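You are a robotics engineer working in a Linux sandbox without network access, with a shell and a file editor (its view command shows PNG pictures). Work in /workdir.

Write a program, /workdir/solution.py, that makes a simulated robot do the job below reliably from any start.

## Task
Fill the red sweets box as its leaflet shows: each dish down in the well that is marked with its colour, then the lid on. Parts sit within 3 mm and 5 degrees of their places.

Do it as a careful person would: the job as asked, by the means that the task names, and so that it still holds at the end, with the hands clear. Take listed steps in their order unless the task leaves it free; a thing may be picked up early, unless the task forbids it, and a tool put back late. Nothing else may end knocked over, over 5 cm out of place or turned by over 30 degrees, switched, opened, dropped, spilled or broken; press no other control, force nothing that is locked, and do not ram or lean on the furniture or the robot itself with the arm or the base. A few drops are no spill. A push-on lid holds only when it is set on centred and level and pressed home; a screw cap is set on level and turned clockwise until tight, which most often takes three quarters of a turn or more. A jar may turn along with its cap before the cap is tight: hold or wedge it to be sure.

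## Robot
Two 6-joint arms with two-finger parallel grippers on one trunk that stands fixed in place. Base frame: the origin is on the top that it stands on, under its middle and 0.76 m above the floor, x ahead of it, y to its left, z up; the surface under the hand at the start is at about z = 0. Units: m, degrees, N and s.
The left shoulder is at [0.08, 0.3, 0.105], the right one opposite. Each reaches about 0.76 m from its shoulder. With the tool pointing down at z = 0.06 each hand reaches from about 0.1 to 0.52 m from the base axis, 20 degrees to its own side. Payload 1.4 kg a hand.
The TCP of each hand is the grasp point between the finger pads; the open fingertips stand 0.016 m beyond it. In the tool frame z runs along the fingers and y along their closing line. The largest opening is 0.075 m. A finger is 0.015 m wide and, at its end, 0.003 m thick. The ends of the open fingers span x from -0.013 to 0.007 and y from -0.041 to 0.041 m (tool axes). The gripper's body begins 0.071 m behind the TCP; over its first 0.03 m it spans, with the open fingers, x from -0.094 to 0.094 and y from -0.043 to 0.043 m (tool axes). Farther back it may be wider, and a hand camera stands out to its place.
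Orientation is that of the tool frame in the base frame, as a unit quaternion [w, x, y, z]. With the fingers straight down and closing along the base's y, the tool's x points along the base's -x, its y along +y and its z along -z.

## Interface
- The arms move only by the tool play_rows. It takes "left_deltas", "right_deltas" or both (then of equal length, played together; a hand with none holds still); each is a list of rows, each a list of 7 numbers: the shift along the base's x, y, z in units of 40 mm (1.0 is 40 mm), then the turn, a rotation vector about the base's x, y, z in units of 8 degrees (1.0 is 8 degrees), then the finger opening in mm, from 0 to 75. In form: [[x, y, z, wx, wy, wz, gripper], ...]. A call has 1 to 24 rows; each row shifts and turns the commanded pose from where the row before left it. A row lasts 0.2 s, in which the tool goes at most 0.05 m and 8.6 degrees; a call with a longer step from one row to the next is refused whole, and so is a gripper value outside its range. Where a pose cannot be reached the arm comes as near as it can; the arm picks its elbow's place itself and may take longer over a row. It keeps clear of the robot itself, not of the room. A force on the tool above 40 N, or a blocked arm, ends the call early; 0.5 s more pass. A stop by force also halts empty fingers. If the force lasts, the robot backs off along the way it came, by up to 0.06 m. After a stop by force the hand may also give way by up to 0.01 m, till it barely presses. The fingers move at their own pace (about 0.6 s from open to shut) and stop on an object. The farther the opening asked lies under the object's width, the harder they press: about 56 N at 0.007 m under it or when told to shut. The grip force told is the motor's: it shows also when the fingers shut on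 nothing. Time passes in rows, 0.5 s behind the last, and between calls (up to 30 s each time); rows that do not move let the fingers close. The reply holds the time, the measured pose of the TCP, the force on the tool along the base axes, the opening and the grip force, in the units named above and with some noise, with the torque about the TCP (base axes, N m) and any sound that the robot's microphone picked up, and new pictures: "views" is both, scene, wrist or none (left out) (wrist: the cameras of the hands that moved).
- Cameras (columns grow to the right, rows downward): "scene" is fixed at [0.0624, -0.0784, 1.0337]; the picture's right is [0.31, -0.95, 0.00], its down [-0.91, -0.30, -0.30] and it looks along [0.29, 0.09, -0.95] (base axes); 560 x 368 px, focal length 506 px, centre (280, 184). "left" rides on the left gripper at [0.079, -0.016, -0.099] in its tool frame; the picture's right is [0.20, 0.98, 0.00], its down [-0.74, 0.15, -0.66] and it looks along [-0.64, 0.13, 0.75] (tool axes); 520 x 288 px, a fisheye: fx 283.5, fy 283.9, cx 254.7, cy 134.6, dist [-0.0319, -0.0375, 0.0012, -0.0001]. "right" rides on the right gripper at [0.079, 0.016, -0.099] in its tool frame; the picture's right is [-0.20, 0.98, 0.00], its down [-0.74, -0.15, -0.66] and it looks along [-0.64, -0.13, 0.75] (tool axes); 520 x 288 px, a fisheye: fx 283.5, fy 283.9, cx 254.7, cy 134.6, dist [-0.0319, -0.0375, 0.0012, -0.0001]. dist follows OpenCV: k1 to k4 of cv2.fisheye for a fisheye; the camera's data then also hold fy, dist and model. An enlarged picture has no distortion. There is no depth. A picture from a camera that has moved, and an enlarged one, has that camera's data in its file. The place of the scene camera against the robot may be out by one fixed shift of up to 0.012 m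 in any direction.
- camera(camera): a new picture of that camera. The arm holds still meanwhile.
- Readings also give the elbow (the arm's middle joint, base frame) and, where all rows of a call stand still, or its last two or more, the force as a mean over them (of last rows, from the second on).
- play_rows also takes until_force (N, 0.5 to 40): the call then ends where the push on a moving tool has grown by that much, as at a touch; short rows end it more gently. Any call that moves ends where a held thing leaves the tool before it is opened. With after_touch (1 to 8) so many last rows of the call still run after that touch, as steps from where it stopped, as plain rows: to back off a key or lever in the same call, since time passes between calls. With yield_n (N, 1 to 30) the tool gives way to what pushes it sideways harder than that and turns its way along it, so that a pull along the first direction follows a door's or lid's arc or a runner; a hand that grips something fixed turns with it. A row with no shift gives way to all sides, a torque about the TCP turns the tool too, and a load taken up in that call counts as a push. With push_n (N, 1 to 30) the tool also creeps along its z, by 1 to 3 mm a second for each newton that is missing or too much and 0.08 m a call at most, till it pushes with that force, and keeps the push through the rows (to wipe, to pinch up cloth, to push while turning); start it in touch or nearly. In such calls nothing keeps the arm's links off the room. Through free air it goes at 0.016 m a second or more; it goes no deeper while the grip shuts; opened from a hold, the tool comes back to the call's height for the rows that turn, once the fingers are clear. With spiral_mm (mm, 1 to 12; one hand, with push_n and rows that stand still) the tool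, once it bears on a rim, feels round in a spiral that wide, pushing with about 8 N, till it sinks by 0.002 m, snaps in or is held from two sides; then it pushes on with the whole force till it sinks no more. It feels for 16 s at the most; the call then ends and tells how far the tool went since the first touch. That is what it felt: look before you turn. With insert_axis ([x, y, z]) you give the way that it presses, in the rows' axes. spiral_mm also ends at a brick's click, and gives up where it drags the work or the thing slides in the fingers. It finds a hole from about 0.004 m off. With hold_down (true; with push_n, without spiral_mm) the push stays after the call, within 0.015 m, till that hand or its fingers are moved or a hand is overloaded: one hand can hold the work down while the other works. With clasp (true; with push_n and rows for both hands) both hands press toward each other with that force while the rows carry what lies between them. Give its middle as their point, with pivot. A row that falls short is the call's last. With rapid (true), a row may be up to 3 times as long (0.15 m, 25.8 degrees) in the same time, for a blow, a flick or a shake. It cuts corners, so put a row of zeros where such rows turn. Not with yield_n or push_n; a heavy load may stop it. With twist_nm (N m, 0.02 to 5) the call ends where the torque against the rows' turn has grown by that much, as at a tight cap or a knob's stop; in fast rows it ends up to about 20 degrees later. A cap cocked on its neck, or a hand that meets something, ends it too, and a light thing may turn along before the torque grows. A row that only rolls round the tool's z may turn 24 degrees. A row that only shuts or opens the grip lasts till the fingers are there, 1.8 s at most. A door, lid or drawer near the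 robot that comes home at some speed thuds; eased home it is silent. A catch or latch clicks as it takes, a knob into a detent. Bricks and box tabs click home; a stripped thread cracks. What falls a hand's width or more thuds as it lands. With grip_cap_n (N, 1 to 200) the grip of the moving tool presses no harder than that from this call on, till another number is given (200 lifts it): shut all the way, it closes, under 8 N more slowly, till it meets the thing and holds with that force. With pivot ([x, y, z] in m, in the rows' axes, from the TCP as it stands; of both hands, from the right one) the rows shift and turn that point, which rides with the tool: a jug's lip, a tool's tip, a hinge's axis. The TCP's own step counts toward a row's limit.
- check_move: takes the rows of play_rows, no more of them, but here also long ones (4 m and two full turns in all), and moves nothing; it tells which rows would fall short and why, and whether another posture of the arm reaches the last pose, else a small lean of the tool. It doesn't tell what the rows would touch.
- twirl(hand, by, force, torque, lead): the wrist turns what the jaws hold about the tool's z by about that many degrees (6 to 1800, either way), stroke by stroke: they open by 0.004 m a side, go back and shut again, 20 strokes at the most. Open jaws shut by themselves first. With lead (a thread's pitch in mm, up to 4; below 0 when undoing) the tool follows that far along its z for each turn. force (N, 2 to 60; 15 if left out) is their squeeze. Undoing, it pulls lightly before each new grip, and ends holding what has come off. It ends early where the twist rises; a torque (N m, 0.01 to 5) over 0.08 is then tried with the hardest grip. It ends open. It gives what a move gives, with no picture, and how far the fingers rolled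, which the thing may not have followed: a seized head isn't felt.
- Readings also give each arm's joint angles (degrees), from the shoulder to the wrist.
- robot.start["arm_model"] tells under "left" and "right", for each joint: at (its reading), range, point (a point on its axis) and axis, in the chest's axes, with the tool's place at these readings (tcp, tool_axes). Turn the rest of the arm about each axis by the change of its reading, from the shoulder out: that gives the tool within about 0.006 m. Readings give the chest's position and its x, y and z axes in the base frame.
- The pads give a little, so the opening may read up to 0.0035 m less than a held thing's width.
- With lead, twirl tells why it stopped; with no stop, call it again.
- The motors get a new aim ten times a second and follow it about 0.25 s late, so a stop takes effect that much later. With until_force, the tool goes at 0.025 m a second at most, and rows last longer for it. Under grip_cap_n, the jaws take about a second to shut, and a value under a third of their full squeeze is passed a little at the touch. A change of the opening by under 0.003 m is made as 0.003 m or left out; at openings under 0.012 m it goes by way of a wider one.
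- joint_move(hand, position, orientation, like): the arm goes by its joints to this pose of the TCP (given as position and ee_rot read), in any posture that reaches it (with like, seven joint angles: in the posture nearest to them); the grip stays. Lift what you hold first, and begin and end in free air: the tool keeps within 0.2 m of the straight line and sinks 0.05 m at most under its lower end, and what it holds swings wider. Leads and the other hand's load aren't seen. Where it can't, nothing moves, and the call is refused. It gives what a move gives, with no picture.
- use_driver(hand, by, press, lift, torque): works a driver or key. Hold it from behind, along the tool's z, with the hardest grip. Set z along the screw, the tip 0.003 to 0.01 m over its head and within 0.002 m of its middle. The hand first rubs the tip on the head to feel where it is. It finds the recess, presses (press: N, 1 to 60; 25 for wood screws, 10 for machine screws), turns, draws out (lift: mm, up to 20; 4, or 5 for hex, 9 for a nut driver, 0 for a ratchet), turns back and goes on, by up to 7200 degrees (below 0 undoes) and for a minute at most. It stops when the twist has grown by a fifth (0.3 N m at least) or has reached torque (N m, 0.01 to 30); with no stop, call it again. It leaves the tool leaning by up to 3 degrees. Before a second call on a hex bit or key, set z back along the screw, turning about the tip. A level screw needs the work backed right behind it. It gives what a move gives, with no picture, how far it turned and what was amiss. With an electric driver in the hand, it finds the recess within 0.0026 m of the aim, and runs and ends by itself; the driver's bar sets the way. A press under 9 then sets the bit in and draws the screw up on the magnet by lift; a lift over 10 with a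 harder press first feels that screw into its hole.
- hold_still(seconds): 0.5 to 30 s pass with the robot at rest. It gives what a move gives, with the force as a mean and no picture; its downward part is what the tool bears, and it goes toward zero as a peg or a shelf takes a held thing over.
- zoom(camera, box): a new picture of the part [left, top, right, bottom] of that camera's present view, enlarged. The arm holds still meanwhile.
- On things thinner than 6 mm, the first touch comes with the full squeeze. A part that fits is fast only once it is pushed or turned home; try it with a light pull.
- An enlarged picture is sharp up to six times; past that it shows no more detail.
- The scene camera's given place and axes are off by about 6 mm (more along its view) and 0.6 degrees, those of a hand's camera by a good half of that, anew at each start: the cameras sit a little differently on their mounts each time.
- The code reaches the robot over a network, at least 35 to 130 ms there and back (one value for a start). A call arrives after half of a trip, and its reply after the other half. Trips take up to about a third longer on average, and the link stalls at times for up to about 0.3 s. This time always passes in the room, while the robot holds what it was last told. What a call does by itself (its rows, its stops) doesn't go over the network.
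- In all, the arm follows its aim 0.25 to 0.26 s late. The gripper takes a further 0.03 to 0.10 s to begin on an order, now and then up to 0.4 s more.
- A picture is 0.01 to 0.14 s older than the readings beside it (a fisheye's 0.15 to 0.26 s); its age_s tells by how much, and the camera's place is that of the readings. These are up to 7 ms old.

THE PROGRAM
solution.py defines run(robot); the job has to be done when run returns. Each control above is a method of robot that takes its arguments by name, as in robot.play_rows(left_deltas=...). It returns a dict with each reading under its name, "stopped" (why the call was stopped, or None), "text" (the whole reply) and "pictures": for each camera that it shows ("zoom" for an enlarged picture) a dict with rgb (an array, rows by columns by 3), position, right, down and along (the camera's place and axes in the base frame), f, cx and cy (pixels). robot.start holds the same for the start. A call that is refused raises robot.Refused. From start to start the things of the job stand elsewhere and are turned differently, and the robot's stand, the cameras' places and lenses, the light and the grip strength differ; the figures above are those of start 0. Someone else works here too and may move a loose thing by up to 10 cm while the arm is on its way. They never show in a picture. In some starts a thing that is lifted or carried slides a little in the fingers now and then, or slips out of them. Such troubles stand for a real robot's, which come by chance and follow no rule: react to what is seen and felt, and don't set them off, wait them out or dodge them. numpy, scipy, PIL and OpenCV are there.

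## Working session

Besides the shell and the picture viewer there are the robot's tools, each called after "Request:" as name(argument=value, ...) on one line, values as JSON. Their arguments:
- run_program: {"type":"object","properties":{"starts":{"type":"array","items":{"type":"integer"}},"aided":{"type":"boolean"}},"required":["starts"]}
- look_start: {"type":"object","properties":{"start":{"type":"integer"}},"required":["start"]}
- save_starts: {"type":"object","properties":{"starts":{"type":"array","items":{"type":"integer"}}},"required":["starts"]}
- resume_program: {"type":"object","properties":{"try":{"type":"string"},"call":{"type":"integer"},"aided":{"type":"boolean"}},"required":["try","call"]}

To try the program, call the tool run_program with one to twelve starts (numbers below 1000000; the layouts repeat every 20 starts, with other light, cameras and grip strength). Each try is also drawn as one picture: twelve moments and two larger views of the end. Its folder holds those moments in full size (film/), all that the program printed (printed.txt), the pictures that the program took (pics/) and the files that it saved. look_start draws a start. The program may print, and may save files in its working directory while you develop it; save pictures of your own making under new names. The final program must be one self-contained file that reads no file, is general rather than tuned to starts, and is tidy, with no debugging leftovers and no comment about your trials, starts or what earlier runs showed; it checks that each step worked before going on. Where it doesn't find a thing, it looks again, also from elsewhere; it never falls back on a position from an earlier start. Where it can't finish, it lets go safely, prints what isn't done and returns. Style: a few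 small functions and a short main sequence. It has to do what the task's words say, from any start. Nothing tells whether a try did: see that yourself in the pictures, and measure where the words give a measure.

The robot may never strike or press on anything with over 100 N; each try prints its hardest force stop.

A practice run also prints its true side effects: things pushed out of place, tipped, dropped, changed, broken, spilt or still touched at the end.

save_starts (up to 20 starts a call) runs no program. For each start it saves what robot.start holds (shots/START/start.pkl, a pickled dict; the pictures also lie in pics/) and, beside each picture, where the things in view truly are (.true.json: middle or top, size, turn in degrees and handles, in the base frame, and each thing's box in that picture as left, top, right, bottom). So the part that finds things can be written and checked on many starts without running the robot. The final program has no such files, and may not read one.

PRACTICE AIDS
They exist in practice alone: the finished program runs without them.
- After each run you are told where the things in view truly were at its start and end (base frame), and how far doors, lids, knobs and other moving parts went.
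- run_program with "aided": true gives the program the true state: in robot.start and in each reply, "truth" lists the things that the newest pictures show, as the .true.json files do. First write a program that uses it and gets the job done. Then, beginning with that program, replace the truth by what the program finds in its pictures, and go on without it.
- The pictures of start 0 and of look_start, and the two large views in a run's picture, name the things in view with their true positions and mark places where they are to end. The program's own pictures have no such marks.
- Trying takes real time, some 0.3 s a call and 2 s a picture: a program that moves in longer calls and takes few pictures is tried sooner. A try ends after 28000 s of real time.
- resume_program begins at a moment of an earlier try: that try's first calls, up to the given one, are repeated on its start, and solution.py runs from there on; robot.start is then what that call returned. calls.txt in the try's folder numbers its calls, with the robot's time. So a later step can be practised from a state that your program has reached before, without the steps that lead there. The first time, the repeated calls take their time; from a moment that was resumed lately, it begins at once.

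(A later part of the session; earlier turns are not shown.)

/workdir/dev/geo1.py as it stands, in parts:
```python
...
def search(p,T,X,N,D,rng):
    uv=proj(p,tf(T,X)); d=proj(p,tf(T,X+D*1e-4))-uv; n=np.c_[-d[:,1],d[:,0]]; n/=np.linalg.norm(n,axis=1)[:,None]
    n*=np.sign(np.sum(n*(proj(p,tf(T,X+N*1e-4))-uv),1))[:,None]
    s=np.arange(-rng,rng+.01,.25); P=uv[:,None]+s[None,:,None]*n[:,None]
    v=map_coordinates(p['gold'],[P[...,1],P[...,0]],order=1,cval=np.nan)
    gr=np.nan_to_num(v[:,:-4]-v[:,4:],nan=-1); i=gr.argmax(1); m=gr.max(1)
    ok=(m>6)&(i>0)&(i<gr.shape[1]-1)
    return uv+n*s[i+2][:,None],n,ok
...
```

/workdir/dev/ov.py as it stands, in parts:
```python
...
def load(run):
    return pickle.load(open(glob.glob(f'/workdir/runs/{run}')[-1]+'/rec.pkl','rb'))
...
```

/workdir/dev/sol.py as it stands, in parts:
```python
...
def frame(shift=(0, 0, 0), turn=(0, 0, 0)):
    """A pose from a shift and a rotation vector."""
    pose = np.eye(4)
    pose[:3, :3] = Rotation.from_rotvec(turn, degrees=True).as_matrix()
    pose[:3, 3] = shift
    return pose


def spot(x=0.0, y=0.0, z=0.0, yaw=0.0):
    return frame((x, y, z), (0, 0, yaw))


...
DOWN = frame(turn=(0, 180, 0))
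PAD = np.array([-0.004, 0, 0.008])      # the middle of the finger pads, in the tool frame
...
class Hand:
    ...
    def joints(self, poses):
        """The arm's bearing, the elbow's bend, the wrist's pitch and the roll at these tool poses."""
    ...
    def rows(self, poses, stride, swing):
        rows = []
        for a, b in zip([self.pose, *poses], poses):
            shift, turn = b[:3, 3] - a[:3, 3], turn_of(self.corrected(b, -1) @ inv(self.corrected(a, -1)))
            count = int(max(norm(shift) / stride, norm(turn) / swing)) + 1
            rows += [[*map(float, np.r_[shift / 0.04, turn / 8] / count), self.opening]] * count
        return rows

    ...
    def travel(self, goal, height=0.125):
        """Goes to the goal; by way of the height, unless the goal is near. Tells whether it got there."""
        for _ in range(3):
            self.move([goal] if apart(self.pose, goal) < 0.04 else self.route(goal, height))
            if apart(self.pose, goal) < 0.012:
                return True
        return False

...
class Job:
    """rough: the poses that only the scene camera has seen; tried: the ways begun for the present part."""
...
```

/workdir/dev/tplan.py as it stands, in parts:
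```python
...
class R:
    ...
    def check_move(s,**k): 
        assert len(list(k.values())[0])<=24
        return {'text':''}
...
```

View /workdir/runs/015_start102/film.png

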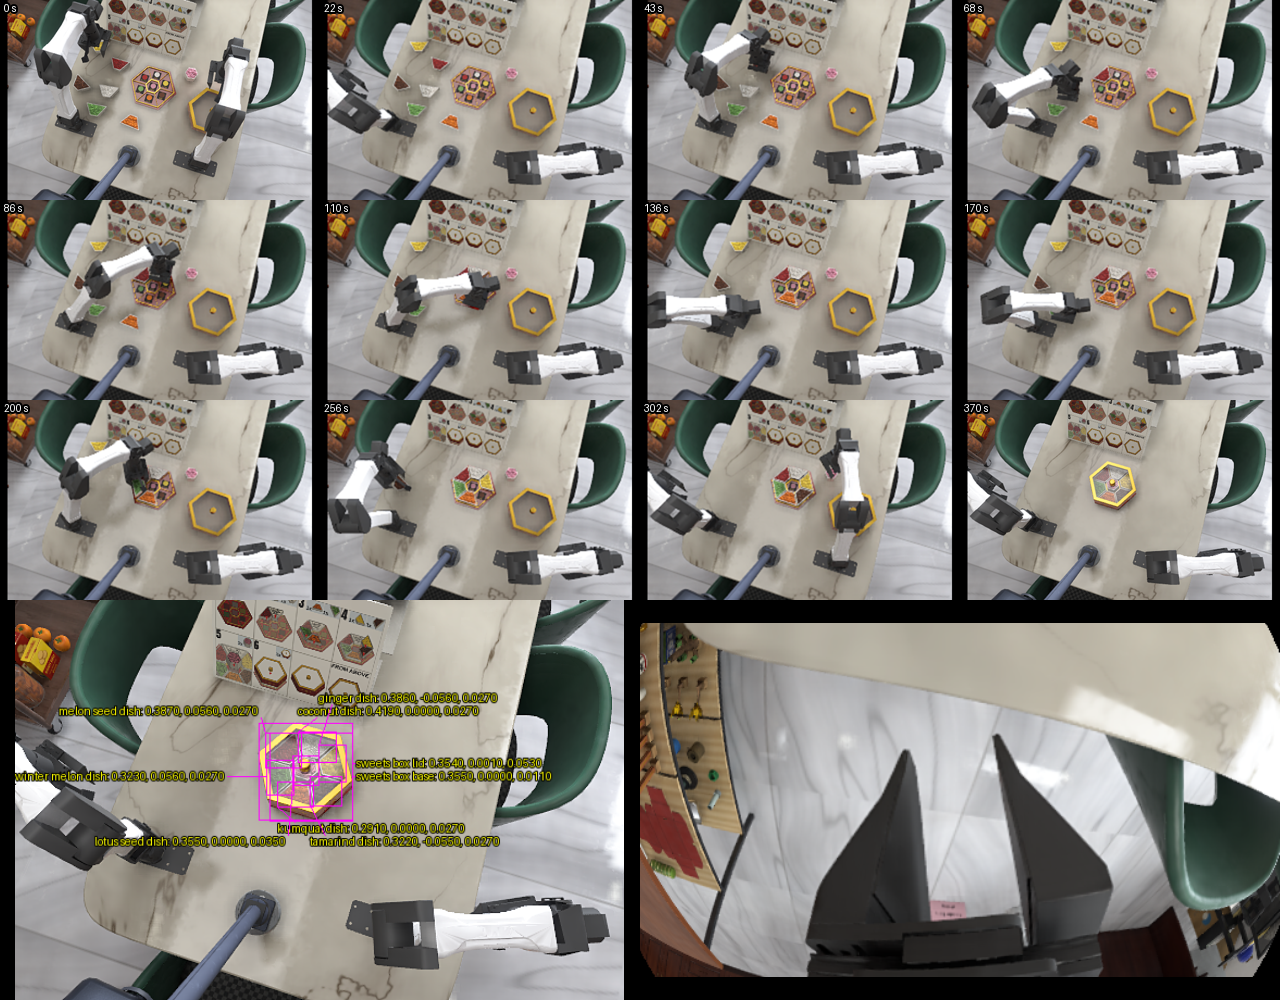

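```bash
cd /workdir; awk '/> bring green/{f=1} f' runs/015_start102/log.txt | cut -c1-230 | sed 's/^ *//' | awk '!/\] check /{print} /\] check /{n++; if(n<4||n%10==0)print}' | head -70
```

```text
[96 112s] > bring green
[97 112s] check left hand would fall short: row 6 (row 6: the arm would meet the robot's body; short by 0.03 m and 0.0 degrees; no clear posture r
[98 112s] check left hand would fall short: row 6 (row 6: the arm would meet the robot's body; short by 0.022 m and 0.0 degrees; no clear posture 
[99 112s] check left hand would fall short: row 6 (row 6: the arm would meet the robot's body; short by 0.026 m and 0.0 degrees; no clear posture 
[105 120s] left 24 rows d [-46.1 387.   44.8] [ -0.4   1.5 125.4] -> [239.5 382.5 146.9] F [-0.6, -1.5, -0.8] gap 0.0653  
[106 122s] left 9 rows d [-121.8   66.5    0. ] [ 0.4 -0.  37.6] -> [118.1 451.3 144.3] F [0.0, 0.6, 0.8] gap 0.0653  
[108 122s] check left hand would fall short: row 7 (row 7: the arm would meet the robot's body; short by 0.049 m and 0.0 degrees; no clear posture 
[111 122s] < plan left direct=True grasp yaw -105 lean 10 goal (-32.1,55.7,12.0 yaw 120.0 tilt 0.0,0.0)
[112 129s] left 24 rows d [ 115.1 -250.   -14.7] [   1.9    7.4 -147.1] -> [231.5 197.8 131.8] F [0.6, -0.8, 0.0] gap 0.0683  
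[113 131s] left 6 rows d [-83.8  20.8 -22.4] [  1.5  -0.2 -21. ] -> [149.8 220.9 109.3] F [0.7, -1.6, 0.4] gap 0.0683  
[114 131s] sight green True (146.2,219.8,-2.2 yaw 3.5 tilt 0.4,0.3) shares 0.99  
[114 131s] is_it green True rim 0.96 0.98 [-0.36, 0.45, -0.29]
[114 131s] > pick_up 
[114 131s] > steer 
[115 131s] sight green True (146.2,219.4,-2.1 yaw 3.5 tilt 0.1,0.8) shares 1.00  
[116 134s] left 2 rows d [ -2.7   1.  -44.3] [-0.1 -0.1 -3.3] -> [145.8 220.2  65.3] F [0.3, 0.1, 1.0] gap 0.0683 {'until_force': 15} 
[117 134s] sight green True (146.7,218.6,-2.2 yaw 3.2 tilt 0.1,1.2) shares 0.96  
[118 135s] left 2 rows d [  2.    0.9 -30.3] [-0.  -0.2 -0.4] -> [146.3 220.8  51.5] F [-0.4, 0.9, 0.7] gap 0.0683 {'until_force': 12}  left hand out of reach, approached as far as the arm can: row 2 (row 2: the arm would meet
[118 135s] ! SETBACK pick_up the fingers do not get round it
[118 135s] ! SETBACK bring the fingers do not get round it
[118 135s] > bring green
[126 135s] check left hand would fall short: row 8, 9 (row 8: the arm would meet the robot's body; short by 0.037 m and 7.0 degrees; no clear postu
[127 142s] left 24 rows d [ 30.4 241.6  93.1] [ -4.5  -4.5 128.7] -> [177.5 464.7 143.5] F [0.1, 0.7, 0.8] gap 0.0683  
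[128 144s] left 8 rows d [-56.7 -12.4   0. ] [ 0.9 -2.3 42.9] -> [122.7 453.4 142.4] F [0.5, 1.7, 0.9] gap 0.0683  
[138 144s] check left hand would fall short: row 8 (row 8: the arm would meet the robot's body; short by 0.062 m and 0.0 degrees; no clear posture 
[148 144s] check left hand would fall short: row 8 (row 8: the arm would meet the robot's body; short by 0.016 m and 0.0 degrees; no clear posture 
[150 144s] ! SETBACK plan no hand reaches it
[150 144s] ! SETBACK bring no hand reaches it
[159 144s] < survey box(349.8,-12.1,-0.9 yaw -3.0 tilt -0.5,0.3) green(149.0,219.6,0.0 yaw 6.7 tilt 0.0,0.0) yellow(472.8,331.4,0.0 yaw 19.0 tilt 0.0,0.0) brown(248.5,345.0,0.0 yaw -27.2 tilt 0.0,0.0) pink(467.4,-173.1,0.0 yaw 10.
[159 144s] > bring green
[166 144s] < plan left direct=False grasp yaw -90 lean 20 goal (210.0,150.0,0.0 yaw -30.0 tilt 0.0,0.0)
[167 161s] left 24 rows d [  94.9 -275.8  -12.8] [   1.1   13.1 -145.9] -> [216.9 173.6 130.2] F [-0.4, -0.4, 0.1] gap 0.0683  
[168 162s] left 4 rows d [-68.6  43.  -22.1] [ 2.4  1.6 -6.9] -> [147.1 218.8 108. ] F [1.5, -1.6, -0.3] gap 0.0683  
[169 162s] sight green True (146.5,219.7,-5.0 yaw 3.5 tilt -1.4,-2.0) shares 0.98  
[169 162s] is_it green True rim 0.86 1.00 [-0.35, 0.45, -0.28]
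[169 162s] > pick_up 
[169 162s] > steer 
[170 162s] sight green True (147.1,219.4,-5.1 yaw 3.6 tilt -1.4,-2.4) shares 0.98  
[171 165s] left 2 rows d [ -1.3   2.3 -45.7] [ 0.2 -0.2 -3.3] -> [144.  220.5  63.5] F [0.3, -0.3, 1.0] gap 0.0683 {'until_force': 15} 
[172 165s] sight green True (145.8,220.0,-4.1 yaw 3.5 tilt 0.1,2.0) shares 0.97  
[173 166s] left 1 rows d [ 2.7  0.6 -0.1] [-0.3  0.1 -0.3] -> [147.4 221.   62.6] F [0.0, -0.4, -0.2] gap 0.0683  
[174 166s] sight green True (146.8,220.5,-3.8 yaw 3.8 tilt 0.3,1.6) shares 1.00  
[175 168s] left 1 rows d [  0.2   0.4 -28.9] [0.1 0.1 0.4] -> [149.2 221.3  36.3] F [0.2, 0.6, 1.3] gap 0.0683 {'until_force': 12} 
[176 170s] left 3 rows d [0. 0. 0.] [0. 0. 0.] -> [149.3 221.8  35.9] F [0.4, -0.2, -0.2] gap 0.0554  
[177 172s] left 3 rows d [ 0.   0.  73.8] [ 0. -0.  0.] -> [149.1 219.7 108.3] F [0.4, 0.3, -1.8] gap 0.0554  
[178 172s] sight green True (148.3,217.6,68.7 yaw 3.7 tilt -0.4,1.9) shares 0.81 0.81 0.81 0.81 0.81  
[178 172s] < watch_load reset (148.3,217.6,68.7 yaw 3.7 tilt -0.4,1.9)
[178 172s] > set_down 
[179 175s] left 11 rows d [ 61.6 -68.    1.3] [  0.4  -3.1 -33.6] -> [208.5 153.3 109.7] F [0.1, 0.1, -0.6] gap 0.0554  
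[180 175s] sight green True (207.6,151.5,70.1 yaw -29.8 tilt -0.3,0.3) shares 0.86  
[181 179s] left 3 rows d [ -0.2  -0.  -75.1] [ 0.  -0.3  0. ] -> [209.3 154.2  37.7] F [-0.4, -1.1, 3.5] gap 0.0554 {'until_force': 8} 
[182 180s] left 3 rows d [0. 0. 0.] [0. 0. 0.] -> [209.4 154.9  36.6] F [0.0, 0.4, 1.2] gap 0.0653  
[183 181s] left 2 rows d [ 0.  0. 50.] [ 0. -0.  0.] -> [211.2 154.7  83.8] F [-0.4, -0.6, -1.5] gap 0.0653  
[183 181s] < bring ('green', 'None')
[183 181s] > bring green
[184 181s] < plan left direct=True grasp yaw -90 lean 10 goal (-32.1,55.7,12.0 yaw 120.0 tilt 0.0,0.0)
[185 183s] left 2 rows d [-1.   1.4 24.9] [-8.1  6.7 -0.3] -> [211.4 155.4 109.3] F [0.3, 0.3, -0.6] gap 0.0683  
[186 183s] sight green True (207.9,151.8,-1.6 yaw -30.3 tilt -1.4,2.0) shares 1.00  
[186 183s] is_it green True rim 1.00 1.00 [-0.37, 0.49, -0.26]
[186 183s] > pick_up 
[186 183s] > steer 
[187 183s] sight green True (208.1,152.2,-2.3 yaw -30.4 tilt -1.5,2.2) shares 1.00  
[188 186s] left 2 rows d [ -0.7  -0.9 -44.5] [ 0.3  0.4 -0.8] -> [208.6 156.6  66.4] F [0.4, 0.9, 0.3] gap 0.0683 {'until_force': 15} 
[189 186s] sight green True (208.2,150.3,-3.2 yaw -30.6 tilt -1.2,1.6) shares 1.00  
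[190 187s] left 1 rows d [ 2.  -4.  -2.5] [-0.2  0.1 -0.3] -> [211.4 152.   63. ] F [0.0, 1.7, -0.8] gap 0.0683  
[191 187s] sight green True (209.8,150.5,-2.4 yaw -30.2 tilt -0.8,0.6) shares 1.00  
[192 189s] left 1 rows d [  0.2   0.9 -28.3] [-0.3 -0.4  0.6] -> [211.9 151.4  35.3] F [0.7, -0.6, 0.2] gap 0.0683 {'until_force': 12} 
[193 190s] left 3 rows d [0. 0. 0.] [0. 0. 0.] -> [211.2 151.6  34.4] F [-0.2, -1.3, -0.3] gap 0.0554  
[194 192s] left 3 rows d [ 0.   0.  72.5] [-0. -0.  0.] -> [213.  151.3 107.1] F [0.4, 0.2, -1.7] gap 0.0554  
[195 192s] sight green True (211.9,149.8,70.7 yaw -30.4 tilt -1.0,0.5) shares 0.83 0.83 0.83 0.83 0.63  
```

```bash
cd /workdir; awk '/> bring green/{f=1} f' runs/015_start104/log.txt | cut -c1-230 | sed 's/^ *//' | awk '!/\] check /{print} /\] check /{n++; if(n<4||n%10==0)print}' | head -50
```

```text
[113 140s] > bring green
[114 140s] check left hand would fall short: row 8 (row 8: the arm would meet the robot's body; short by 0.042 m and 0.0 degrees; no clear posture 
[115 140s] check left hand would fall short: row 8 (row 8: the arm would meet the robot's body; short by 0.051 m and 0.0 degrees; no clear posture 
[116 140s] check left hand would fall short: row 7 (row 7: the arm would meet the robot's body; short by 0.059 m and 0.0 degrees; no clear posture 
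[123 140s] check left hand would fall short: row 8 (row 8: the arm would meet the robot's body; short by 0.062 m and 0.0 degrees; no clear posture 
[124 140s] < plan left direct=False grasp yaw 90 lean 30 goal (245.0,350.0,0.0 yaw 30.0 tilt 0.0,0.0)
[125 146s] left 24 rows d [-23.  265.   31.1] [  3.2  21.9 162.6] -> [269.  276.8 129.2] F [-1.0, -0.7, -0.5] gap 0.0683  
[126 148s] left 6 rows d [-97.7  35.1 -22.1] [-2.3  0.5 14.9] -> [172.7 312.7 107.5] F [0.1, 0.3, -0.2] gap 0.0683  
[127 148s] sight green True (174.3,299.9,4.2 yaw -4.0 tilt 0.1,-0.1) shares 0.68 1.00 0.72 1.00 0.62  
[127 148s] is_it green True rim 1.00 1.00 [-0.31, 0.53, -0.3]
[127 148s] > pick_up 
[127 148s] > steer 
[128 148s] sight green True (175.5,300.2,4.3 yaw -3.7 tilt 0.0,-0.1) shares 1.00  
[129 151s] left 2 rows d [  2.8 -12.  -37.2] [ 0.1  0.3 -1.1] -> [174.2 300.8  69.6] F [-1.4, 0.2, 0.3] gap 0.0683 {'until_force': 15} 
[130 151s] sight green True (174.1,300.1,3.8 yaw -4.2 tilt -0.6,-0.1) shares 1.00  
[131 151s] left 1 rows d [ -0.1   0.1 -29.7] [ 0.1  0.2 -0.1] -> [174.6 300.7  66.4] F [0.6, 1.1, 1.4] gap 0.0683 {'until_force': 12}  left hand out of reach, approached as far as the arm can: row 1 (row 1: the arm would meet 
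[131 151s] ! SETBACK pick_up the fingers do not get round it
[131 151s] ! SETBACK bring the fingers do not get round it
[131 151s] > bring green
[141 151s] check left hand would fall short: row 3 (row 3: the arm would meet the robot's body; short by 0.019 m and 0.0 degrees; another posture o
[151 151s] check left hand would fall short: row 3 (row 3: the arm would meet the robot's body; short by 0.057 m and 0.0 degrees; no clear posture 
[159 151s] < plan left direct=False grasp yaw 75 lean 20 goal (245.0,250.0,0.0 yaw 30.0 tilt 0.0,0.0)
[160 156s] left 12 rows d [-0.9 -1.3 43.4] [  9.4  -2.2 -15.6] -> [175.  298.4 108.8] F [0.7, 0.1, 0.6] gap 0.0683  
[161 156s] sight green True (169.3,300.3,2.1 yaw -4.3 tilt 0.1,-0.3) shares 1.00  
[161 156s] is_it green True rim 1.00 1.00 [-0.32, 0.51, -0.35]
[161 156s] > pick_up 
[161 156s] > steer 
[162 156s] sight green True (171.5,301.2,2.7 yaw -3.9 tilt 0.8,0.2) shares 1.00  
[163 159s] left 2 rows d [ -3.7   1.4 -40.1] [-0.3 -0.4  0.2] -> [169.6 299.5  69.1] F [-0.9, -0.1, -0.1] gap 0.0683 {'until_force': 15} 
[164 159s] sight green True (171.9,301.1,2.1 yaw -3.8 tilt 1.2,-0.8) shares 0.97  
[165 161s] left 2 rows d [  1.6   0.1 -31. ] [ 0.  -0.2  0.4] -> [171.1 300.6  37.3] F [-0.1, -0.6, -0.6] gap 0.0683 {'until_force': 12} 
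[166 162s] left 3 rows d [0. 0. 0.] [0. 0. 0.] -> [171.7 300.1  37.1] F [0.4, -0.6, 0.1] gap 0.0554  
[167 163s] left 3 rows d [ 0.   0.  67.9] [0. 0. 0.] -> [172.4 301.6 103.6] F [0.3, 0.2, -1.5] gap 0.0554  
[168 163s] sight green True (170.4,296.7,69.6 yaw -18.3 tilt 0.7,0.6) shares 0.27 0.85 0.85 0.85 0.85  
[168 163s] < watch_load reset (170.4,296.7,69.6 yaw -18.3 tilt 0.7,0.6)
[168 163s] > set_down 
[169 167s] left 13 rows d [ 69.9 -46.7   0.3] [ 2.3  0.7 48.3] -> [239.4 254.9 104.2] F [0.8, -0.9, -0.9] gap 0.0554  
[170 167s] sight green True (241.7,251.2,68.7 yaw 29.7 tilt 2.6,-0.6) shares 0.92  
[170 167s] < watch_load reset (241.7,251.2,68.7 yaw 29.7 tilt 2.6,-0.6)
[171 170s] left 3 rows d [ -0.4   1.4 -73.9] [-2.6 -0.8  0.1] -> [242.4 253.2  33.4] F [-1.7, 1.7, 4.0] gap 0.0554 {'until_force': 8} 
[172 172s] left 3 rows d [0. 0. 0.] [0. 0. 0.] -> [241.7 253.1  32.4] F [-0.2, -0.3, 1.1] gap 0.0654  
[173 172s] left 2 rows d [ 0.  0. 50.] [0. 0. 0.] -> [240.6 253.   81.4] F [-0.6, -1.0, -1.0] gap 0.0654  
[173 172s] < bring ('green', 'None')
[173 172s] > bring green
[174 172s] < plan left direct=True grasp yaw -90 lean -0 goal (-32.1,55.7,12.0 yaw 120.0 tilt 0.0,0.0)
[175 178s] left 24 rows d [13.3 -2.2 46.7] [   3.5  -12.2 -145.5] -> [253.4 253.4 128.8] F [0.2, -0.2, 0.2] gap 0.0684  
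[176 180s] left 6 rows d [-14.2   3.9 -23. ] [ -4.7  -3.9 -34.4] -> [241.3 259.  105.3] F [0.5, 0.0, 1.1] gap 0.0684  
[177 180s] sight green True (245.3,254.4,-2.6 yaw 29.3 tilt 0.5,-0.5) shares 0.98  
[177 180s] is_it green True rim 0.93 1.00 [-0.31, 0.47, -0.36]
[177 180s] > pick_up 
```

```bash
cd /workdir; grep -h "would meet" runs/015_start104/log.txt | head -2; python3 - <<'EOF'
import pickle,sys
sys.path.insert(0,'/workdir')
rec=pickle.load(open('/workdir/runs/015_start104/rec.pkl','rb'))
n=0
for name,k,r in rec:
    if name=='check_move' and 'short' in r['text']:
        n+=1
        if n in (1,11,20,21): print(r['text'][:700]); print({a:b for a,b in r.items() if a not in('text',)}.keys())
EOF
cat > dev/probe.py <<'EOF'


def run(robot):
    import pickle
    job = Job(robot); hand = job.hands[0]
    hand.travel(spot(0.28, 0.3, 0.13) @ DOWN)
    out = []
    for bearing in (0, -45, 45):
        for roll in (0, 30, 60, 90):
            for lean in (-10, 0, 10, 20, 30, 40, 50):
                def pose(r, z=0.024):
                    return spot(0.06, 0.3, 0, bearing) @ spot(r, 0, z, roll) @ DOWN @ frame(turn=(0, -lean, 0)) @ frame(-PAD)
                def ok(r):
                    t = robot.check_move(left_deltas=hand.rows([pose(0.25, 0.1), pose(r, 0.1), pose(r)], 9, 999))["text"]
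                    return "short" not in t or "row 3" not in t, t
                lo, hi, why = 0.04, 0.2, ''
                for _ in range(6):
                    mid = (lo + hi) / 2
                    good, t = ok(mid)
                    if good: hi = mid
                    else: lo, why = mid, t
                out.append((bearing, roll, lean, hi, why))
                print(bearing, roll, lean, round(hi, 3), why[why.find('row 3:'):][:60], np.round(hand.joints(pose(hi))))
    pickle.dump(out, open('probe.pkl', 'wb'))
EOF
cat dev/sol.py dev/probe.py > solution.py
```

```text
    [114 140s] check left hand would fall short: row 8 (row 8: the arm would meet the robot's body; short by 0.042 m and 0.0 degrees; no clear posture 
    [115 140s] check left hand would fall short: row 8 (row 8: the arm would meet the robot's body; short by 0.051 m and 0.0 degrees; no clear posture 
left hand would fall short: row 8 (row 8: the arm would meet the robot's body; short by 0.042 m and 0.0 degrees; no clear posture reaches the last pose from here; it does with the tool turned by [-10.0, 11.0, -2.0] degrees about the base axes)
dict_keys(['stopped', 'left hand would fall short', 'pictures'])
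left hand would fall short: row 3 (row 3: the arm would meet the robot's body; short by 0.044 m and 0.0 degrees; no clear posture reaches the last pose from here; it does with the tool turned by [-10.0, 11.0, -2.0] degrees about the base axes)
dict_keys(['stopped', 'left hand would fall short', 'pictures'])
left hand would fall short: row 3 (row 3: the arm would meet the robot's body; short by 0.019 m and 0.0 degrees; another posture of the arm reaches the last pose)
dict_keys(['stopped', 'left hand would fall short', 'pictures'])
left hand would fall short: row 3 (row 3: the arm would meet the robot's body; short by 0.057 m and 0.0 degrees; no clear posture reaches the last pose from here; it does with the tool turned by [-10.0, 11.0, 4.0] degrees about the base axes)
dict_keys(['stopped', 'left hand would fall short', 'pictures'])
```

Request:
run_program(starts=[3], aided=true)

```text
start 3: the program ran to its end; ended at 51 s after 505 calls; force stops 0; side effects: none; picture: runs/016_start3/film.png
truly, at the start (base frame, m): sweets box base middle [0.307, 0.005, 0.011], turned -4.0 degrees; coconut dish middle [0.205, 0.2, 0.015], turned -92.0 degrees; melon seed dish middle [0.448, 0.199, 0.015], turned -84.0 degrees; winter melon dish middle [0.193, 0.319, 0.015], turned 157.0 degrees; kumquat dish middle [0.339, 0.2, 0.015], turned -85.0 degrees; tamarind dish middle [0.332, 0.33, 0.015], turned -67.0 degrees; ginger dish middle [0.433, 0.351, 0.015], turned -77.0 degrees; lotus seed dish middle [0.492, -0.165, 0.023], turned -84.0 degrees; sweets box lid middle [0.301, -0.318, 0.041], turned -95.0 degrees; sweets box leaflet middle [0.614, 0.115, 0.133], turned -89.0 degrees
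truly, at the end (base frame, m): sweets box base middle [0.307, 0.005, 0.011], turned -4.0 degrees; coconut dish middle [0.205, 0.2, 0.015], turned -92.0 degrees; melon seed dish middle [0.448, 0.199, 0.015], turned -84.0 degrees; winter melon dish middle [0.193, 0.319, 0.015], turned 157.0 degrees; kumquat dish middle [0.339, 0.2, 0.015], turned -85.0 degrees; tamarind dish middle [0.332, 0.33, 0.015], turned -67.0 degrees; ginger dish middle [0.433, 0.351, 0.015], turned -77.0 degrees; lotus seed dish middle [0.492, -0.165, 0.023], turned -84.0 degrees; sweets box lid middle [0.301, -0.318, 0.041], turned -95.0 degrees; sweets box leaflet middle [0.614, 0.115, 0.133], turned -89.0 degrees
y 0.011 m [-28. 133.  61.  73.]
-45 90 10 0.135 row 3: the arm would meet the robot's body; short by 0.014 m [-41. 133.  62.  86.]
-45 90 20 0.138 row 3: the arm would meet the robot's body; short by 0.005 m [-54. 132.  65. 100.]
-45 90 30 0.042  [-96. 140.  90. 145.]
-45 90 40 0.042  [-107.  139.   90.  158.]
-45 90 50 0.042  [-113.  137.   88.  166.]
45 0 -10 0.143 row 3: the arm would meet the robot's body; short by 0.006 m [ 45. 120.  61.   0.]
45 0 0 0.165 row 3: the arm would meet the robot's body; short by 0.006 m [ 45. 122.  55.  -0.]
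45 0 10 0.188 row 3: the arm would meet the robot's body; short by 0.008 m [ 45. 126.  47.  -0.]
45 0 20 0.042  [ 45. 142.  80.  -0.]
45 0 30 0.042  [-135.  145.  110. -180.]
45 0 40 0.042  [-135.  146.  103. -180.]
45 0 50 0.042  [-135.  146.   96. -180.]
45 30 -10 0.122 row 3: the arm would meet the robot's body; short by 0.003 m [ 56. 125.  62.  19.]
45 30 0 0.125 row 3: the arm would meet the robot's body; short by 0.007 m [ 52. 130.  58.  23.]
45 30 10 0.13 row 3: the arm would meet the robot's body; short by 0.003 m [ 47. 134.  55.  28.]
45 30 20 0.135 row 3: the arm would meet the robot's body; short by 0.003 m [ 40. 138.  53.  34.]
45 30 30 0.14 row 3: the arm would meet the robot's body; short by 0.004 m [ 29. 142.  52.  41.]
45 30 40 0.148 row 3: the arm would meet the robot's body; short by 0.005 m [ 17. 146.  51.  51.]
45 30 50 0.042  [-88. 145.  94. 169.]
45 60 -10 0.128 row 3: the arm would meet the robot's body; short by 0.004 m [ 65. 128.  61.  39.]
45 60 0 0.128 row 3: the arm would meet the robot's body; short by 0.004 m [ 58. 131.  59.  47.]
45 60 10 0.133 row 3: the arm would meet the robot's body; short by 0.025 m [ 48. 134.  58.  56.]
45 60 20 0.14 row 3: the arm would meet the robot's body; short by 0.02 m  [ 37. 135.  57.  67.]
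45 60 30 0.145 row 3: the arm would meet the robot's body; short by 0.023 m [ 24. 136.  58.  80.]
45 60 40 0.042  [-44. 142.  93. 155.]
45 60 50 0.042  [-52. 142.  90. 165.]
45 90 -10 0.145 row 3: the arm would meet the robot's body; short by 0.003 m [ 71. 131.  59.  64.]
45 90 0 0.14 row 3: the arm would meet the robot's body; short by 0.003 m [ 61. 132.  60.  74.]
45 90 10 0.135 row 3: the arm would meet the robot's body; short by 0.015 m [ 49. 133.  62.  86.]
45 90 20 0.133 row 3: the arm would meet the robot's body; short by 0.022 m [ 36. 133.  65. 100.]
45 90 30 0.042  [ -6. 140.  90. 145.]
45 90 40 0.042  [-17. 139.  90. 158.]
45 90 50 0.042  [-23. 137.  88. 166.]
```

```bash
cd /workdir; head -28 runs/016_start3/printed.txt | cut -c1-20,60-130; sed -i 's/for bearing in (0, -45, 45):/for bearing in (0, -70):/; s/for roll in (0, 30, 60, 90):/for roll in (0, 15, 30, 45, 60, 90, -30, -60):/; s/for lean in (-10, 0, 10, 20, 30, 40, 50):/for lean in (-50, -40, -30, -20, -10, 0):/; s/lo, hi, why = 0.04, 0.2/lo, hi, why = 0.07, 0.19/; s/why\[why.find(.row 3:.):\]\[:60\]/why[why.find("row 3:"):][7:30]/' dev/probe.py; cat dev/sol.py dev/probe.py > solution.py
```

```text
0 0 -10 0.143 row 3:hort by 0.006 m [  0. 120.  61.   0.]
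0 0 0 0.165 row 3: trt by 0.007 m [  0. 122.  55.  -0.]
0 0 10 0.19 row 3: trt by 0.004 m [  0. 125.  47.  -0.]
0 0 20 0.042  [  0. 
0 0 30 0.042  [ 180.
0 0 40 0.042  [ 180.
0 0 50 0.042  [ 180.
0 30 -10 0.042  [ 19
0 30 0 0.042  [ 15. 
0 30 10 0.042  [  5.
0 30 20 0.122 row 3:hort by 0.005 m [ -6. 140.  56.  34.]
0 30 30 0.128 row 3:hort by 0.026 m [-18. 143.  56.  44.]
0 30 40 0.175 row 3:hort by 0.004 m [-21. 145.  40.  44.]
0 30 50 0.042  [-133
0 60 -10 0.042  [ 38
0 60 0 0.125 row 3: ort by 0.024 m [ 13. 132.  60.  47.]
0 60 10 0.133 row 3:hort by 0.022 m [  3. 134.  58.  56.]
0 60 20 0.14 row 3: ort by 0.02 m  [ -8. 135.  57.  67.]
0 60 30 0.145 row 3:hort by 0.025 m [-21. 136.  58.  80.]
0 60 40 0.042  [-89.
0 60 50 0.042  [-97.
0 90 -10 0.13 row 3:hort by 0.024 m [ 28. 133.  61.  61.]
0 90 0 0.133 row 3: ort by 0.021 m [ 17. 133.  61.  73.]
0 90 10 0.133 row 3:hort by 0.021 m [  4. 133.  63.  86.]
0 90 20 0.133 row 3:hort by 0.014 m [ -9. 133.  65. 100.]
0 90 30 0.042  [-51.
0 90 40 0.042  [-62.
0 90 50 0.042  [-68.
```

Request:
run_program(starts=[3], aided=true)

```text
start 3: the program ran to its end; ended at 59 s after 577 calls; force stops 0; side effects: none; picture: runs/017_start3/film.png
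truly, at the start (base frame, m): sweets box base middle [0.307, 0.005, 0.011], turned -4.0 degrees; coconut dish middle [0.205, 0.2, 0.015], turned -92.0 degrees; melon seed dish middle [0.448, 0.199, 0.015], turned -84.0 degrees; winter melon dish middle [0.193, 0.319, 0.015], turned 157.0 degrees; kumquat dish middle [0.339, 0.2, 0.015], turned -85.0 degrees; tamarind dish middle [0.332, 0.33, 0.015], turned -67.0 degrees; ginger dish middle [0.433, 0.351, 0.015], turned -77.0 degrees; lotus seed dish middle [0.492, -0.165, 0.023], turned -84.0 degrees; sweets box lid middle [0.301, -0.318, 0.041], turned -95.0 degrees; sweets box leaflet middle [0.614, 0.115, 0.133], turned -89.0 degrees
truly, at the end (base frame, m): sweets box base middle [0.307, 0.005, 0.011], turned -4.0 degrees; coconut dish middle [0.205, 0.2, 0.015], turned -92.0 degrees; melon seed dish middle [0.448, 0.199, 0.015], turned -84.0 degrees; winter melon dish middle [0.193, 0.319, 0.015], turned 157.0 degrees; kumquat dish middle [0.339, 0.2, 0.015], turned -85.0 degrees; tamarind dish middle [0.332, 0.33, 0.015], turned -67.0 degrees; ginger dish middle [0.433, 0.351, 0.015], turned -77.0 degrees; lotus seed dish middle [0.492, -0.165, 0.023], turned -84.0 degrees; sweets box lid middle [0.301, -0.318, 0.041], turned -95.0 degrees; sweets box leaflet middle [0.614, 0.115, 0.133], turned -89.0 degrees
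 0.072  [-21. 138.  69. -39.]
-70 0 -50 0.072  [-70. 116.  76.  -0.]
-70 0 -40 0.072  [-70. 121.  73.  -0.]
-70 0 -30 0.072  [-70. 125.  70.  -0.]
-70 0 -20 0.072  [-70. 129.  68.  -0.]
-70 0 -10 0.139 the arm would meet the  [-70. 121.  61.  -0.]
-70 0 0 0.164 the arm would meet the  [-70. 122.  55.  -0.]
-70 15 -50 0.072  [-60. 117.  76.   3.]
-70 15 -40 0.072  [-60. 121.  73.   4.]
-70 15 -30 0.072  [-61. 125.  70.   5.]
-70 15 -20 0.072  [-61. 129.  68.   6.]
-70 15 -10 0.113 the arm would meet the  [-64. 126.  62.   9.]
-70 15 0 0.132 the arm would meet the  [-67. 128.  57.  12.]
-70 30 -50 0.072  [-49. 118.  75.   6.]
-70 30 -40 0.072  [-50. 122.  72.   8.]
-70 30 -30 0.072  [-51. 126.  69.  10.]
-70 30 -20 0.102 the arm would meet the  [-55. 124.  66.  14.]
-70 30 -10 0.102 the arm would meet the  [-58. 129.  63.  18.]
-70 30 0 0.072  [-59. 137.  67.  19.]
-70 45 -50 0.072  [-39. 120.  74.   9.]
-70 45 -40 0.072  [-40. 124.  71.  11.]
-70 45 -30 0.072  [-41. 128.  69.  14.]
-70 45 -20 0.072  [-44. 131.  68.  18.]
-70 45 -10 0.072  [-48. 135.  67.  23.]
-70 45 0 0.117 the arm would meet the  [-59. 132.  60.  34.]
-70 60 -50 0.072  [-28. 123.  72.  12.]
-70 60 -40 0.072  [-29. 127.  70.  15.]
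-70 60 -30 0.141 the arm would meet the  [-42. 118.  67.  29.]
-70 60 -20 0.139 the arm would meet the  [-46. 122.  63.  34.]
-70 60 -10 0.139 the arm would meet the  [-51. 126.  60.  40.]
-70 60 0 0.138 the arm would meet the  [-58. 130.  58.  48.]
-70 90 -50 0.151 the arm would meet the  [-23. 121.  67.  31.]
-70 90 -40 0.151 the arm would meet the  [-27. 124.  64.  39.]
-70 90 -30 0.151 the arm would meet the  [-31. 127.  61.  47.]
-70 90 -20 0.153 the arm would meet the  [-37. 128.  59.  56.]
-70 90 -10 0.156 the arm would meet the  [-46. 129.  58.  66.]
-70 90 0 0.158 the arm would meet the  [-56. 130.  58.  76.]
-70 -30 -50 0.072  [-91. 118.  75.  -6.]
-70 -30 -40 0.072  [-90. 122.  72.  -8.]
-70 -30 -30 0.072  [-89. 126.  69. -10.]
-70 -30 -20 0.141 the arm would meet the  [-82. 116.  66. -17.]
-70 -30 -10 0.141 the arm would meet the  [-80. 122.  61. -20.]
-70 -30 0 0.153 the arm would meet the  [-76. 125.  56. -24.]
-70 -60 -50 0.072  [-112.  123.   72.  -12.]
-70 -60 -40 0.072  [-111.  127.   70.  -15.]
-70 -60 -30 0.177 the arm would meet the  [-94. 110.  68. -32.]
-70 -60 -20 0.153 the arm would meet the  [-93. 120.  63. -36.]
-70 -60 -10 0.156 the arm would meet the  [-88. 123.  59. -42.]
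-70 -60 0 0.158 the arm would meet the  [-81. 127.  56. -49.]
```

```bash
cd /workdir; cat > dev/probe.py <<'EOF'


def run(robot):
    import pickle, re
    job = Job(robot); hand = job.hands[0]
    hand.travel(spot(0.28, 0.3, 0.13) @ DOWN)
    out = []
    rs = np.linspace(0.185, 0.075, 23)
    for bearing in (0, -70, 50):
      for z in (0.024, 0.094):
        for roll in (0, 15, 30, 45, 60, 90, -15, -30, -45, -60, -90):
            for lean in (-50, -40, -30, -20, -10, 0, 10):
                def pose(r, z):
                    return spot(0.06, 0.3, 0, bearing) @ spot(r, 0, z, roll) @ DOWN @ frame(turn=(0, -lean, 0)) @ frame(-PAD)
                poses = [pose(0.25, 0.08)] + [pose(r, z) for r in rs]
                t = robot.check_move(left_deltas=hand.rows(poses, 9, 999))["text"]
                m = re.search(r"fall short: row ([0-9, ]+)", t)
                bad = [int(v) for v in m.group(1).replace(',', ' ').split()] if m else []
                out.append((bearing, z, roll, lean, bad, t, poses))
    pickle.dump(out, open('probe.pkl', 'wb'))
EOF
cat dev/sol.py dev/probe.py > solution.py
```

```text
(no output)
```

Request:
run_program(starts=[3], aided=true)

```text
start 3: the program ran to its end; ended at 50 s after 463 calls; force stops 0; side effects: none; picture: runs/018_start3/film.png
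truly, at the start (base frame, m): sweets box base middle [0.307, 0.005, 0.011], turned -4.0 degrees; coconut dish middle [0.205, 0.2, 0.015], turned -92.0 degrees; melon seed dish middle [0.448, 0.199, 0.015], turned -84.0 degrees; winter melon dish middle [0.193, 0.319, 0.015], turned 157.0 degrees; kumquat dish middle [0.339, 0.2, 0.015], turned -85.0 degrees; tamarind dish middle [0.332, 0.33, 0.015], turned -67.0 degrees; ginger dish middle [0.433, 0.351, 0.015], turned -77.0 degrees; lotus seed dish middle [0.492, -0.165, 0.023], turned -84.0 degrees; sweets box lid middle [0.301, -0.318, 0.041], turned -95.0 degrees; sweets box leaflet middle [0.614, 0.115, 0.133], turned -89.0 degrees
truly, at the end (base frame, m): sweets box base middle [0.307, 0.005, 0.011], turned -4.0 degrees; coconut dish middle [0.205, 0.2, 0.015], turned -92.0 degrees; melon seed dish middle [0.448, 0.199, 0.015], turned -84.0 degrees; winter melon dish middle [0.193, 0.319, 0.015], turned 157.0 degrees; kumquat dish middle [0.339, 0.2, 0.015], turned -85.0 degrees; tamarind dish middle [0.332, 0.33, 0.015], turned -67.0 degrees; ginger dish middle [0.433, 0.351, 0.015], turned -77.0 degrees; lotus seed dish middle [0.492, -0.165, 0.023], turned -84.0 degrees; sweets box lid middle [0.301, -0.318, 0.041], turned -95.0 degrees; sweets box leaflet middle [0.614, 0.115, 0.133], turned -89.0 degrees
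```

```bash
cd /workdir; python3 - <<'EOF'
import pickle,numpy as np
o=pickle.load(open('runs/018_start3/probe.pkl','rb'))
rs=np.linspace(0.185,0.075,23)
print(o[5][5][:600])
from itertools import groupby
for (b,z),g in groupby(o,key=lambda x:x[:2]):
    print('bearing',b,'z',z,' leans -50..10')
    for roll,h in groupby(g,key=lambda x:x[2]):
        print(f'{roll:4d}',' '.join((f"{(rs[min(x[4])-2]*1e3+5 if min(x[4])>1 else 999):4.0f}"+('b' if 'body' in x[5] else 'r')) if x[4] else '   - ' for x in h))
EOF
```

```text
left hand would fall short: row 7, 8, 9, 10, 11, 12, 13, 14, 15, 16, 17, 18, 19, 20, 21, 22, 23, 24 (row 7: the arm would meet the robot's body; short by 0.004 m and 0.0 degrees; no clear posture reaches the last pose from here; it does with the tool turned by [21.0, 21.0, 0.0] degrees about the base axes)
bearing 0 z 0.024  leans -50..10
   0  999r  999r  999r  115b  140b  165b  185b
  15  999r  999r  999r  100b  115b  130b  155b
  30  999r  999r  999r    -    80b   90b  105b
  45  999r  999r    -     -    90b  105b  120b
  60  999r  999r   80b  100b  110b  125b  130b
  90  105b  110b  120b  125b  130b  130b  130b
 -15  999r  999r  999r  120b  145b  165b  185b
 -30  999r  999r  999r  120b  140b  155b  165b
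 -45  999r  999r  105b  115b  120b  115b  130b
 -60  999r  999r  100b  100b  115b  125b  135b
 -90  110b  115b  120b  125b  130b  130b  135b
bearing 0 z 0.094  leans -50..10
   0  999r  999r  999r   80b   90b  105b  125b
  15  999r  999r  999r    -     -     -     - 
  30  999r  999r  999r   90b   90b   90b   90b
  45  999r  999r  100b  100b  100b  100b  105b
  60  999r  999r  105b  110b  110b  110b  115b
  90  115b  110b  110b  110b  110b  110b  115b
 -15  999r  999r  999r   85b   95b  105b  125b
 -30  999r  999r  999r   95b   90b   90b   95b
 -45  999r  999r  100b  100b  100b  105b  105b
 -60  999r  999r  105b  105b  110b  110b  115b
 -90  120b  115b  115b  110b  110b  110b  115b
bearing -70 z 0.024  leans -50..10
   0  999r  999r  999r  115b  140b  160b  190b
  15  999r  999r  999r  105b  115b  130b  150b
  30  999r  999r  999r   95b  100b  100b  105b
  45  999r  999r  100b  105b  110b  115b  125b
  60  999r  999r  130b  130b  130b  135b  145b
  90  145b  150b  150b  150b  155b  155b  160b
 -15  999r  999r  999r  125b  145b  165b  185b
 -30  999r  999r  999r  140b  140b  155b  165b
 -45  999r  999r  190b  145b  150b  150b  155b
 -60  999r  999r  180b  150b  155b  160b  160b
 -90  999b  999b  190b  190b  160b  160b  160b
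bearing -70 z 0.094  leans -50..10
   0  999r  999r  999r   80b   90b  105b  125b
  15  999r  999r  999r    -     -     -     - 
  30  999r  999r  999r   90b   90b   90b   90b
  45  999r  999r  100b  100b  100b  100b  105b
  60  999r  999r  105b  105b  110b  110b  110b
  90  115b  110b  110b  110b  110b  110b  115b
 -15  999r  999r  999r   85b   95b  105b  125b
 -30  999r  999r  999r   90b   90b   90b   95b
 -45  999r  999r  100b  100b  100b  105b  105b
 -60  999r  999r  140b  105b  105b  110b  115b
 -90  999b  999b  190b  110b  110b  110b  115b
bearing 50 z 0.024  leans -50..10
   0  999r  999r  999r  115b  140b  165b  190b
  15  999r  999r  999r  115b  115b  130b  155b
  30  999r  999r  999r  120b  125b  125b  135b
  45  999r  999r  125b  130b  130b  135b  135b
  60  999r  999r  130b  135b  135b  135b  135b
  90  155b  150b  145b  145b  145b  145b  140b
 -15  999r  999r  999r  120b  145b  165b  185b
 -30  999r  999r  999r  120b  140b  155b  165b
 -45  999r  999r  105b  115b  120b  115b  125b
 -60  999r  999r  100b  100b  115b  125b  135b
 -90  115b  115b  120b  125b  125b  130b  135b
bearing 50 z 0.094  leans -50..10
   0  999r  999r  999r   80b   90b  105b  125b
  15  999r  999r  999r    -     -     -     - 
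  30  999r  999r  999r   90b   90b   90b   90b
  45  999r  999r  100b  100b  100b  100b  100b
  60  999r  999r  105b  105b  110b  110b  110b
  90  110b  110b  110b  110b  110b  110b  110b
 -15  999r  999r  999r   85b   95b  105b  125b
 -30  999r  999r  999r   95b   90b   90b   95b
 -45  999r  999r  100b  100b  100b  105b  105b
 -60  999r  999r  105b  105b  105b  110b  115b
 -90  120b  115b  115b  110b  110b  110b  115b
```

```bash
cd /workdir; ls shots | tr '\n' ' '; python3 - <<'EOF'
import json,glob,numpy as np
rows=[]
for s in range(20):
    f=glob.glob(f'/workdir/shots/{s}/pics/*scene*.true.json')+glob.glob(f'/workdir/shots/{s}/*scene*.true.json')
    if not f: continue
    d=json.load(open(f[0]))
    d=d if isinstance(d,list) else d.get('things',d)
    for t in d:
        if 'dish' in t['name'] or 'lid' in t['name']:
            x,y=t['centre'][:2]; b=np.array([.06,.3*np.sign(y)]); v=np.array([x,y])-b
            r=np.hypot(*v); be=np.degrees(np.arctan2(v[1],v[0]))
            roll=(t['yaw']-be+90)%180-90
            if r<.2: rows.append((round(r,3),s,t['name'],x,y,round(be),round(roll)))
for r in sorted(rows): print(r)
EOF
```

```text
0 1 10 11 12 13 14 15 16 17 18 19 2 3 4 5 6 7 8 9 (np.float64(0.11), 4, 'winter melon dish', 0.17, 0.305, 3, 84)
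(np.float64(0.119), 2, 'winter melon dish', 0.155, 0.228, -37, -47)
(np.float64(0.124), 0, 'winter melon dish', 0.184, 0.3, 0, -23)
(np.float64(0.127), 11, 'tamarind dish', 0.167, 0.231, -33, -78)
(np.float64(0.127), 16, 'tamarind dish', 0.179, 0.256, -20, -53)
(np.float64(0.134), 3, 'winter melon dish', 0.193, 0.319, 8, -31)
(np.float64(0.135), 19, 'winter melon dish', 0.189, 0.339, 17, 48)
(np.float64(0.136), 15, 'winter melon dish', 0.187, 0.35, 21, -52)
(np.float64(0.14), 6, 'winter melon dish', 0.196, 0.268, -13, -44)
(np.float64(0.141), 7, 'winter melon dish', 0.173, 0.384, 37, -16)
(np.float64(0.147), 15, 'coconut dish', 0.192, 0.235, -26, 0)
(np.float64(0.149), 5, 'winter melon dish', 0.203, 0.342, 16, -12)
(np.float64(0.149), 9, 'winter melon dish', 0.207, 0.324, 9, -46)
(np.float64(0.15), 12, 'winter melon dish', 0.204, 0.343, 17, -13)
(np.float64(0.153), 17, 'winter melon dish', 0.202, 0.358, 22, -16)
(np.float64(0.155), 18, 'winter melon dish', 0.213, 0.273, -10, -60)
(np.float64(0.156), 7, 'coconut dish', 0.213, 0.269, -11, 28)
(np.float64(0.156), 8, 'winter melon dish', 0.195, 0.379, 30, 66)
(np.float64(0.157), 1, 'kumquat dish', 0.182, 0.201, -39, -6)
(np.float64(0.159), 10, 'coconut dish', 0.202, 0.229, -27, -4)
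(np.float64(0.161), 19, 'kumquat dish', 0.189, 0.203, -37, -58)
(np.float64(0.163), 17, 'coconut dish', 0.16, 0.171, -52, -37)
(np.float64(0.174), 13, 'winter melon dish', 0.233, 0.281, -6, 83)
(np.float64(0.176), 0, 'coconut dish', 0.18, 0.171, -47, -45)
(np.float64(0.176), 3, 'coconut dish', 0.205, 0.2, -35, -57)
(np.float64(0.178), 11, 'sweets box lid', 0.237, -0.278, 7, 78)
(np.float64(0.18), 14, 'winter melon dish', 0.133, 0.135, -66, -63)
(np.float64(0.184), 9, 'tamarind dish', 0.212, 0.197, -34, -66)
(np.float64(0.193), 18, 'coconut dish', 0.149, 0.129, -63, -9)
(np.float64(0.195), 0, 'sweets box lid', 0.255, -0.298, 1, -82)
(np.float64(0.195), 18, 'sweets box lid', 0.253, -0.271, 9, 80)
(np.float64(0.198), 12, 'coconut dish', 0.145, 0.121, -65, 81)
(np.float64(0.198), 12, 'sweets box lid', 0.258, -0.289, 3, -88)
```

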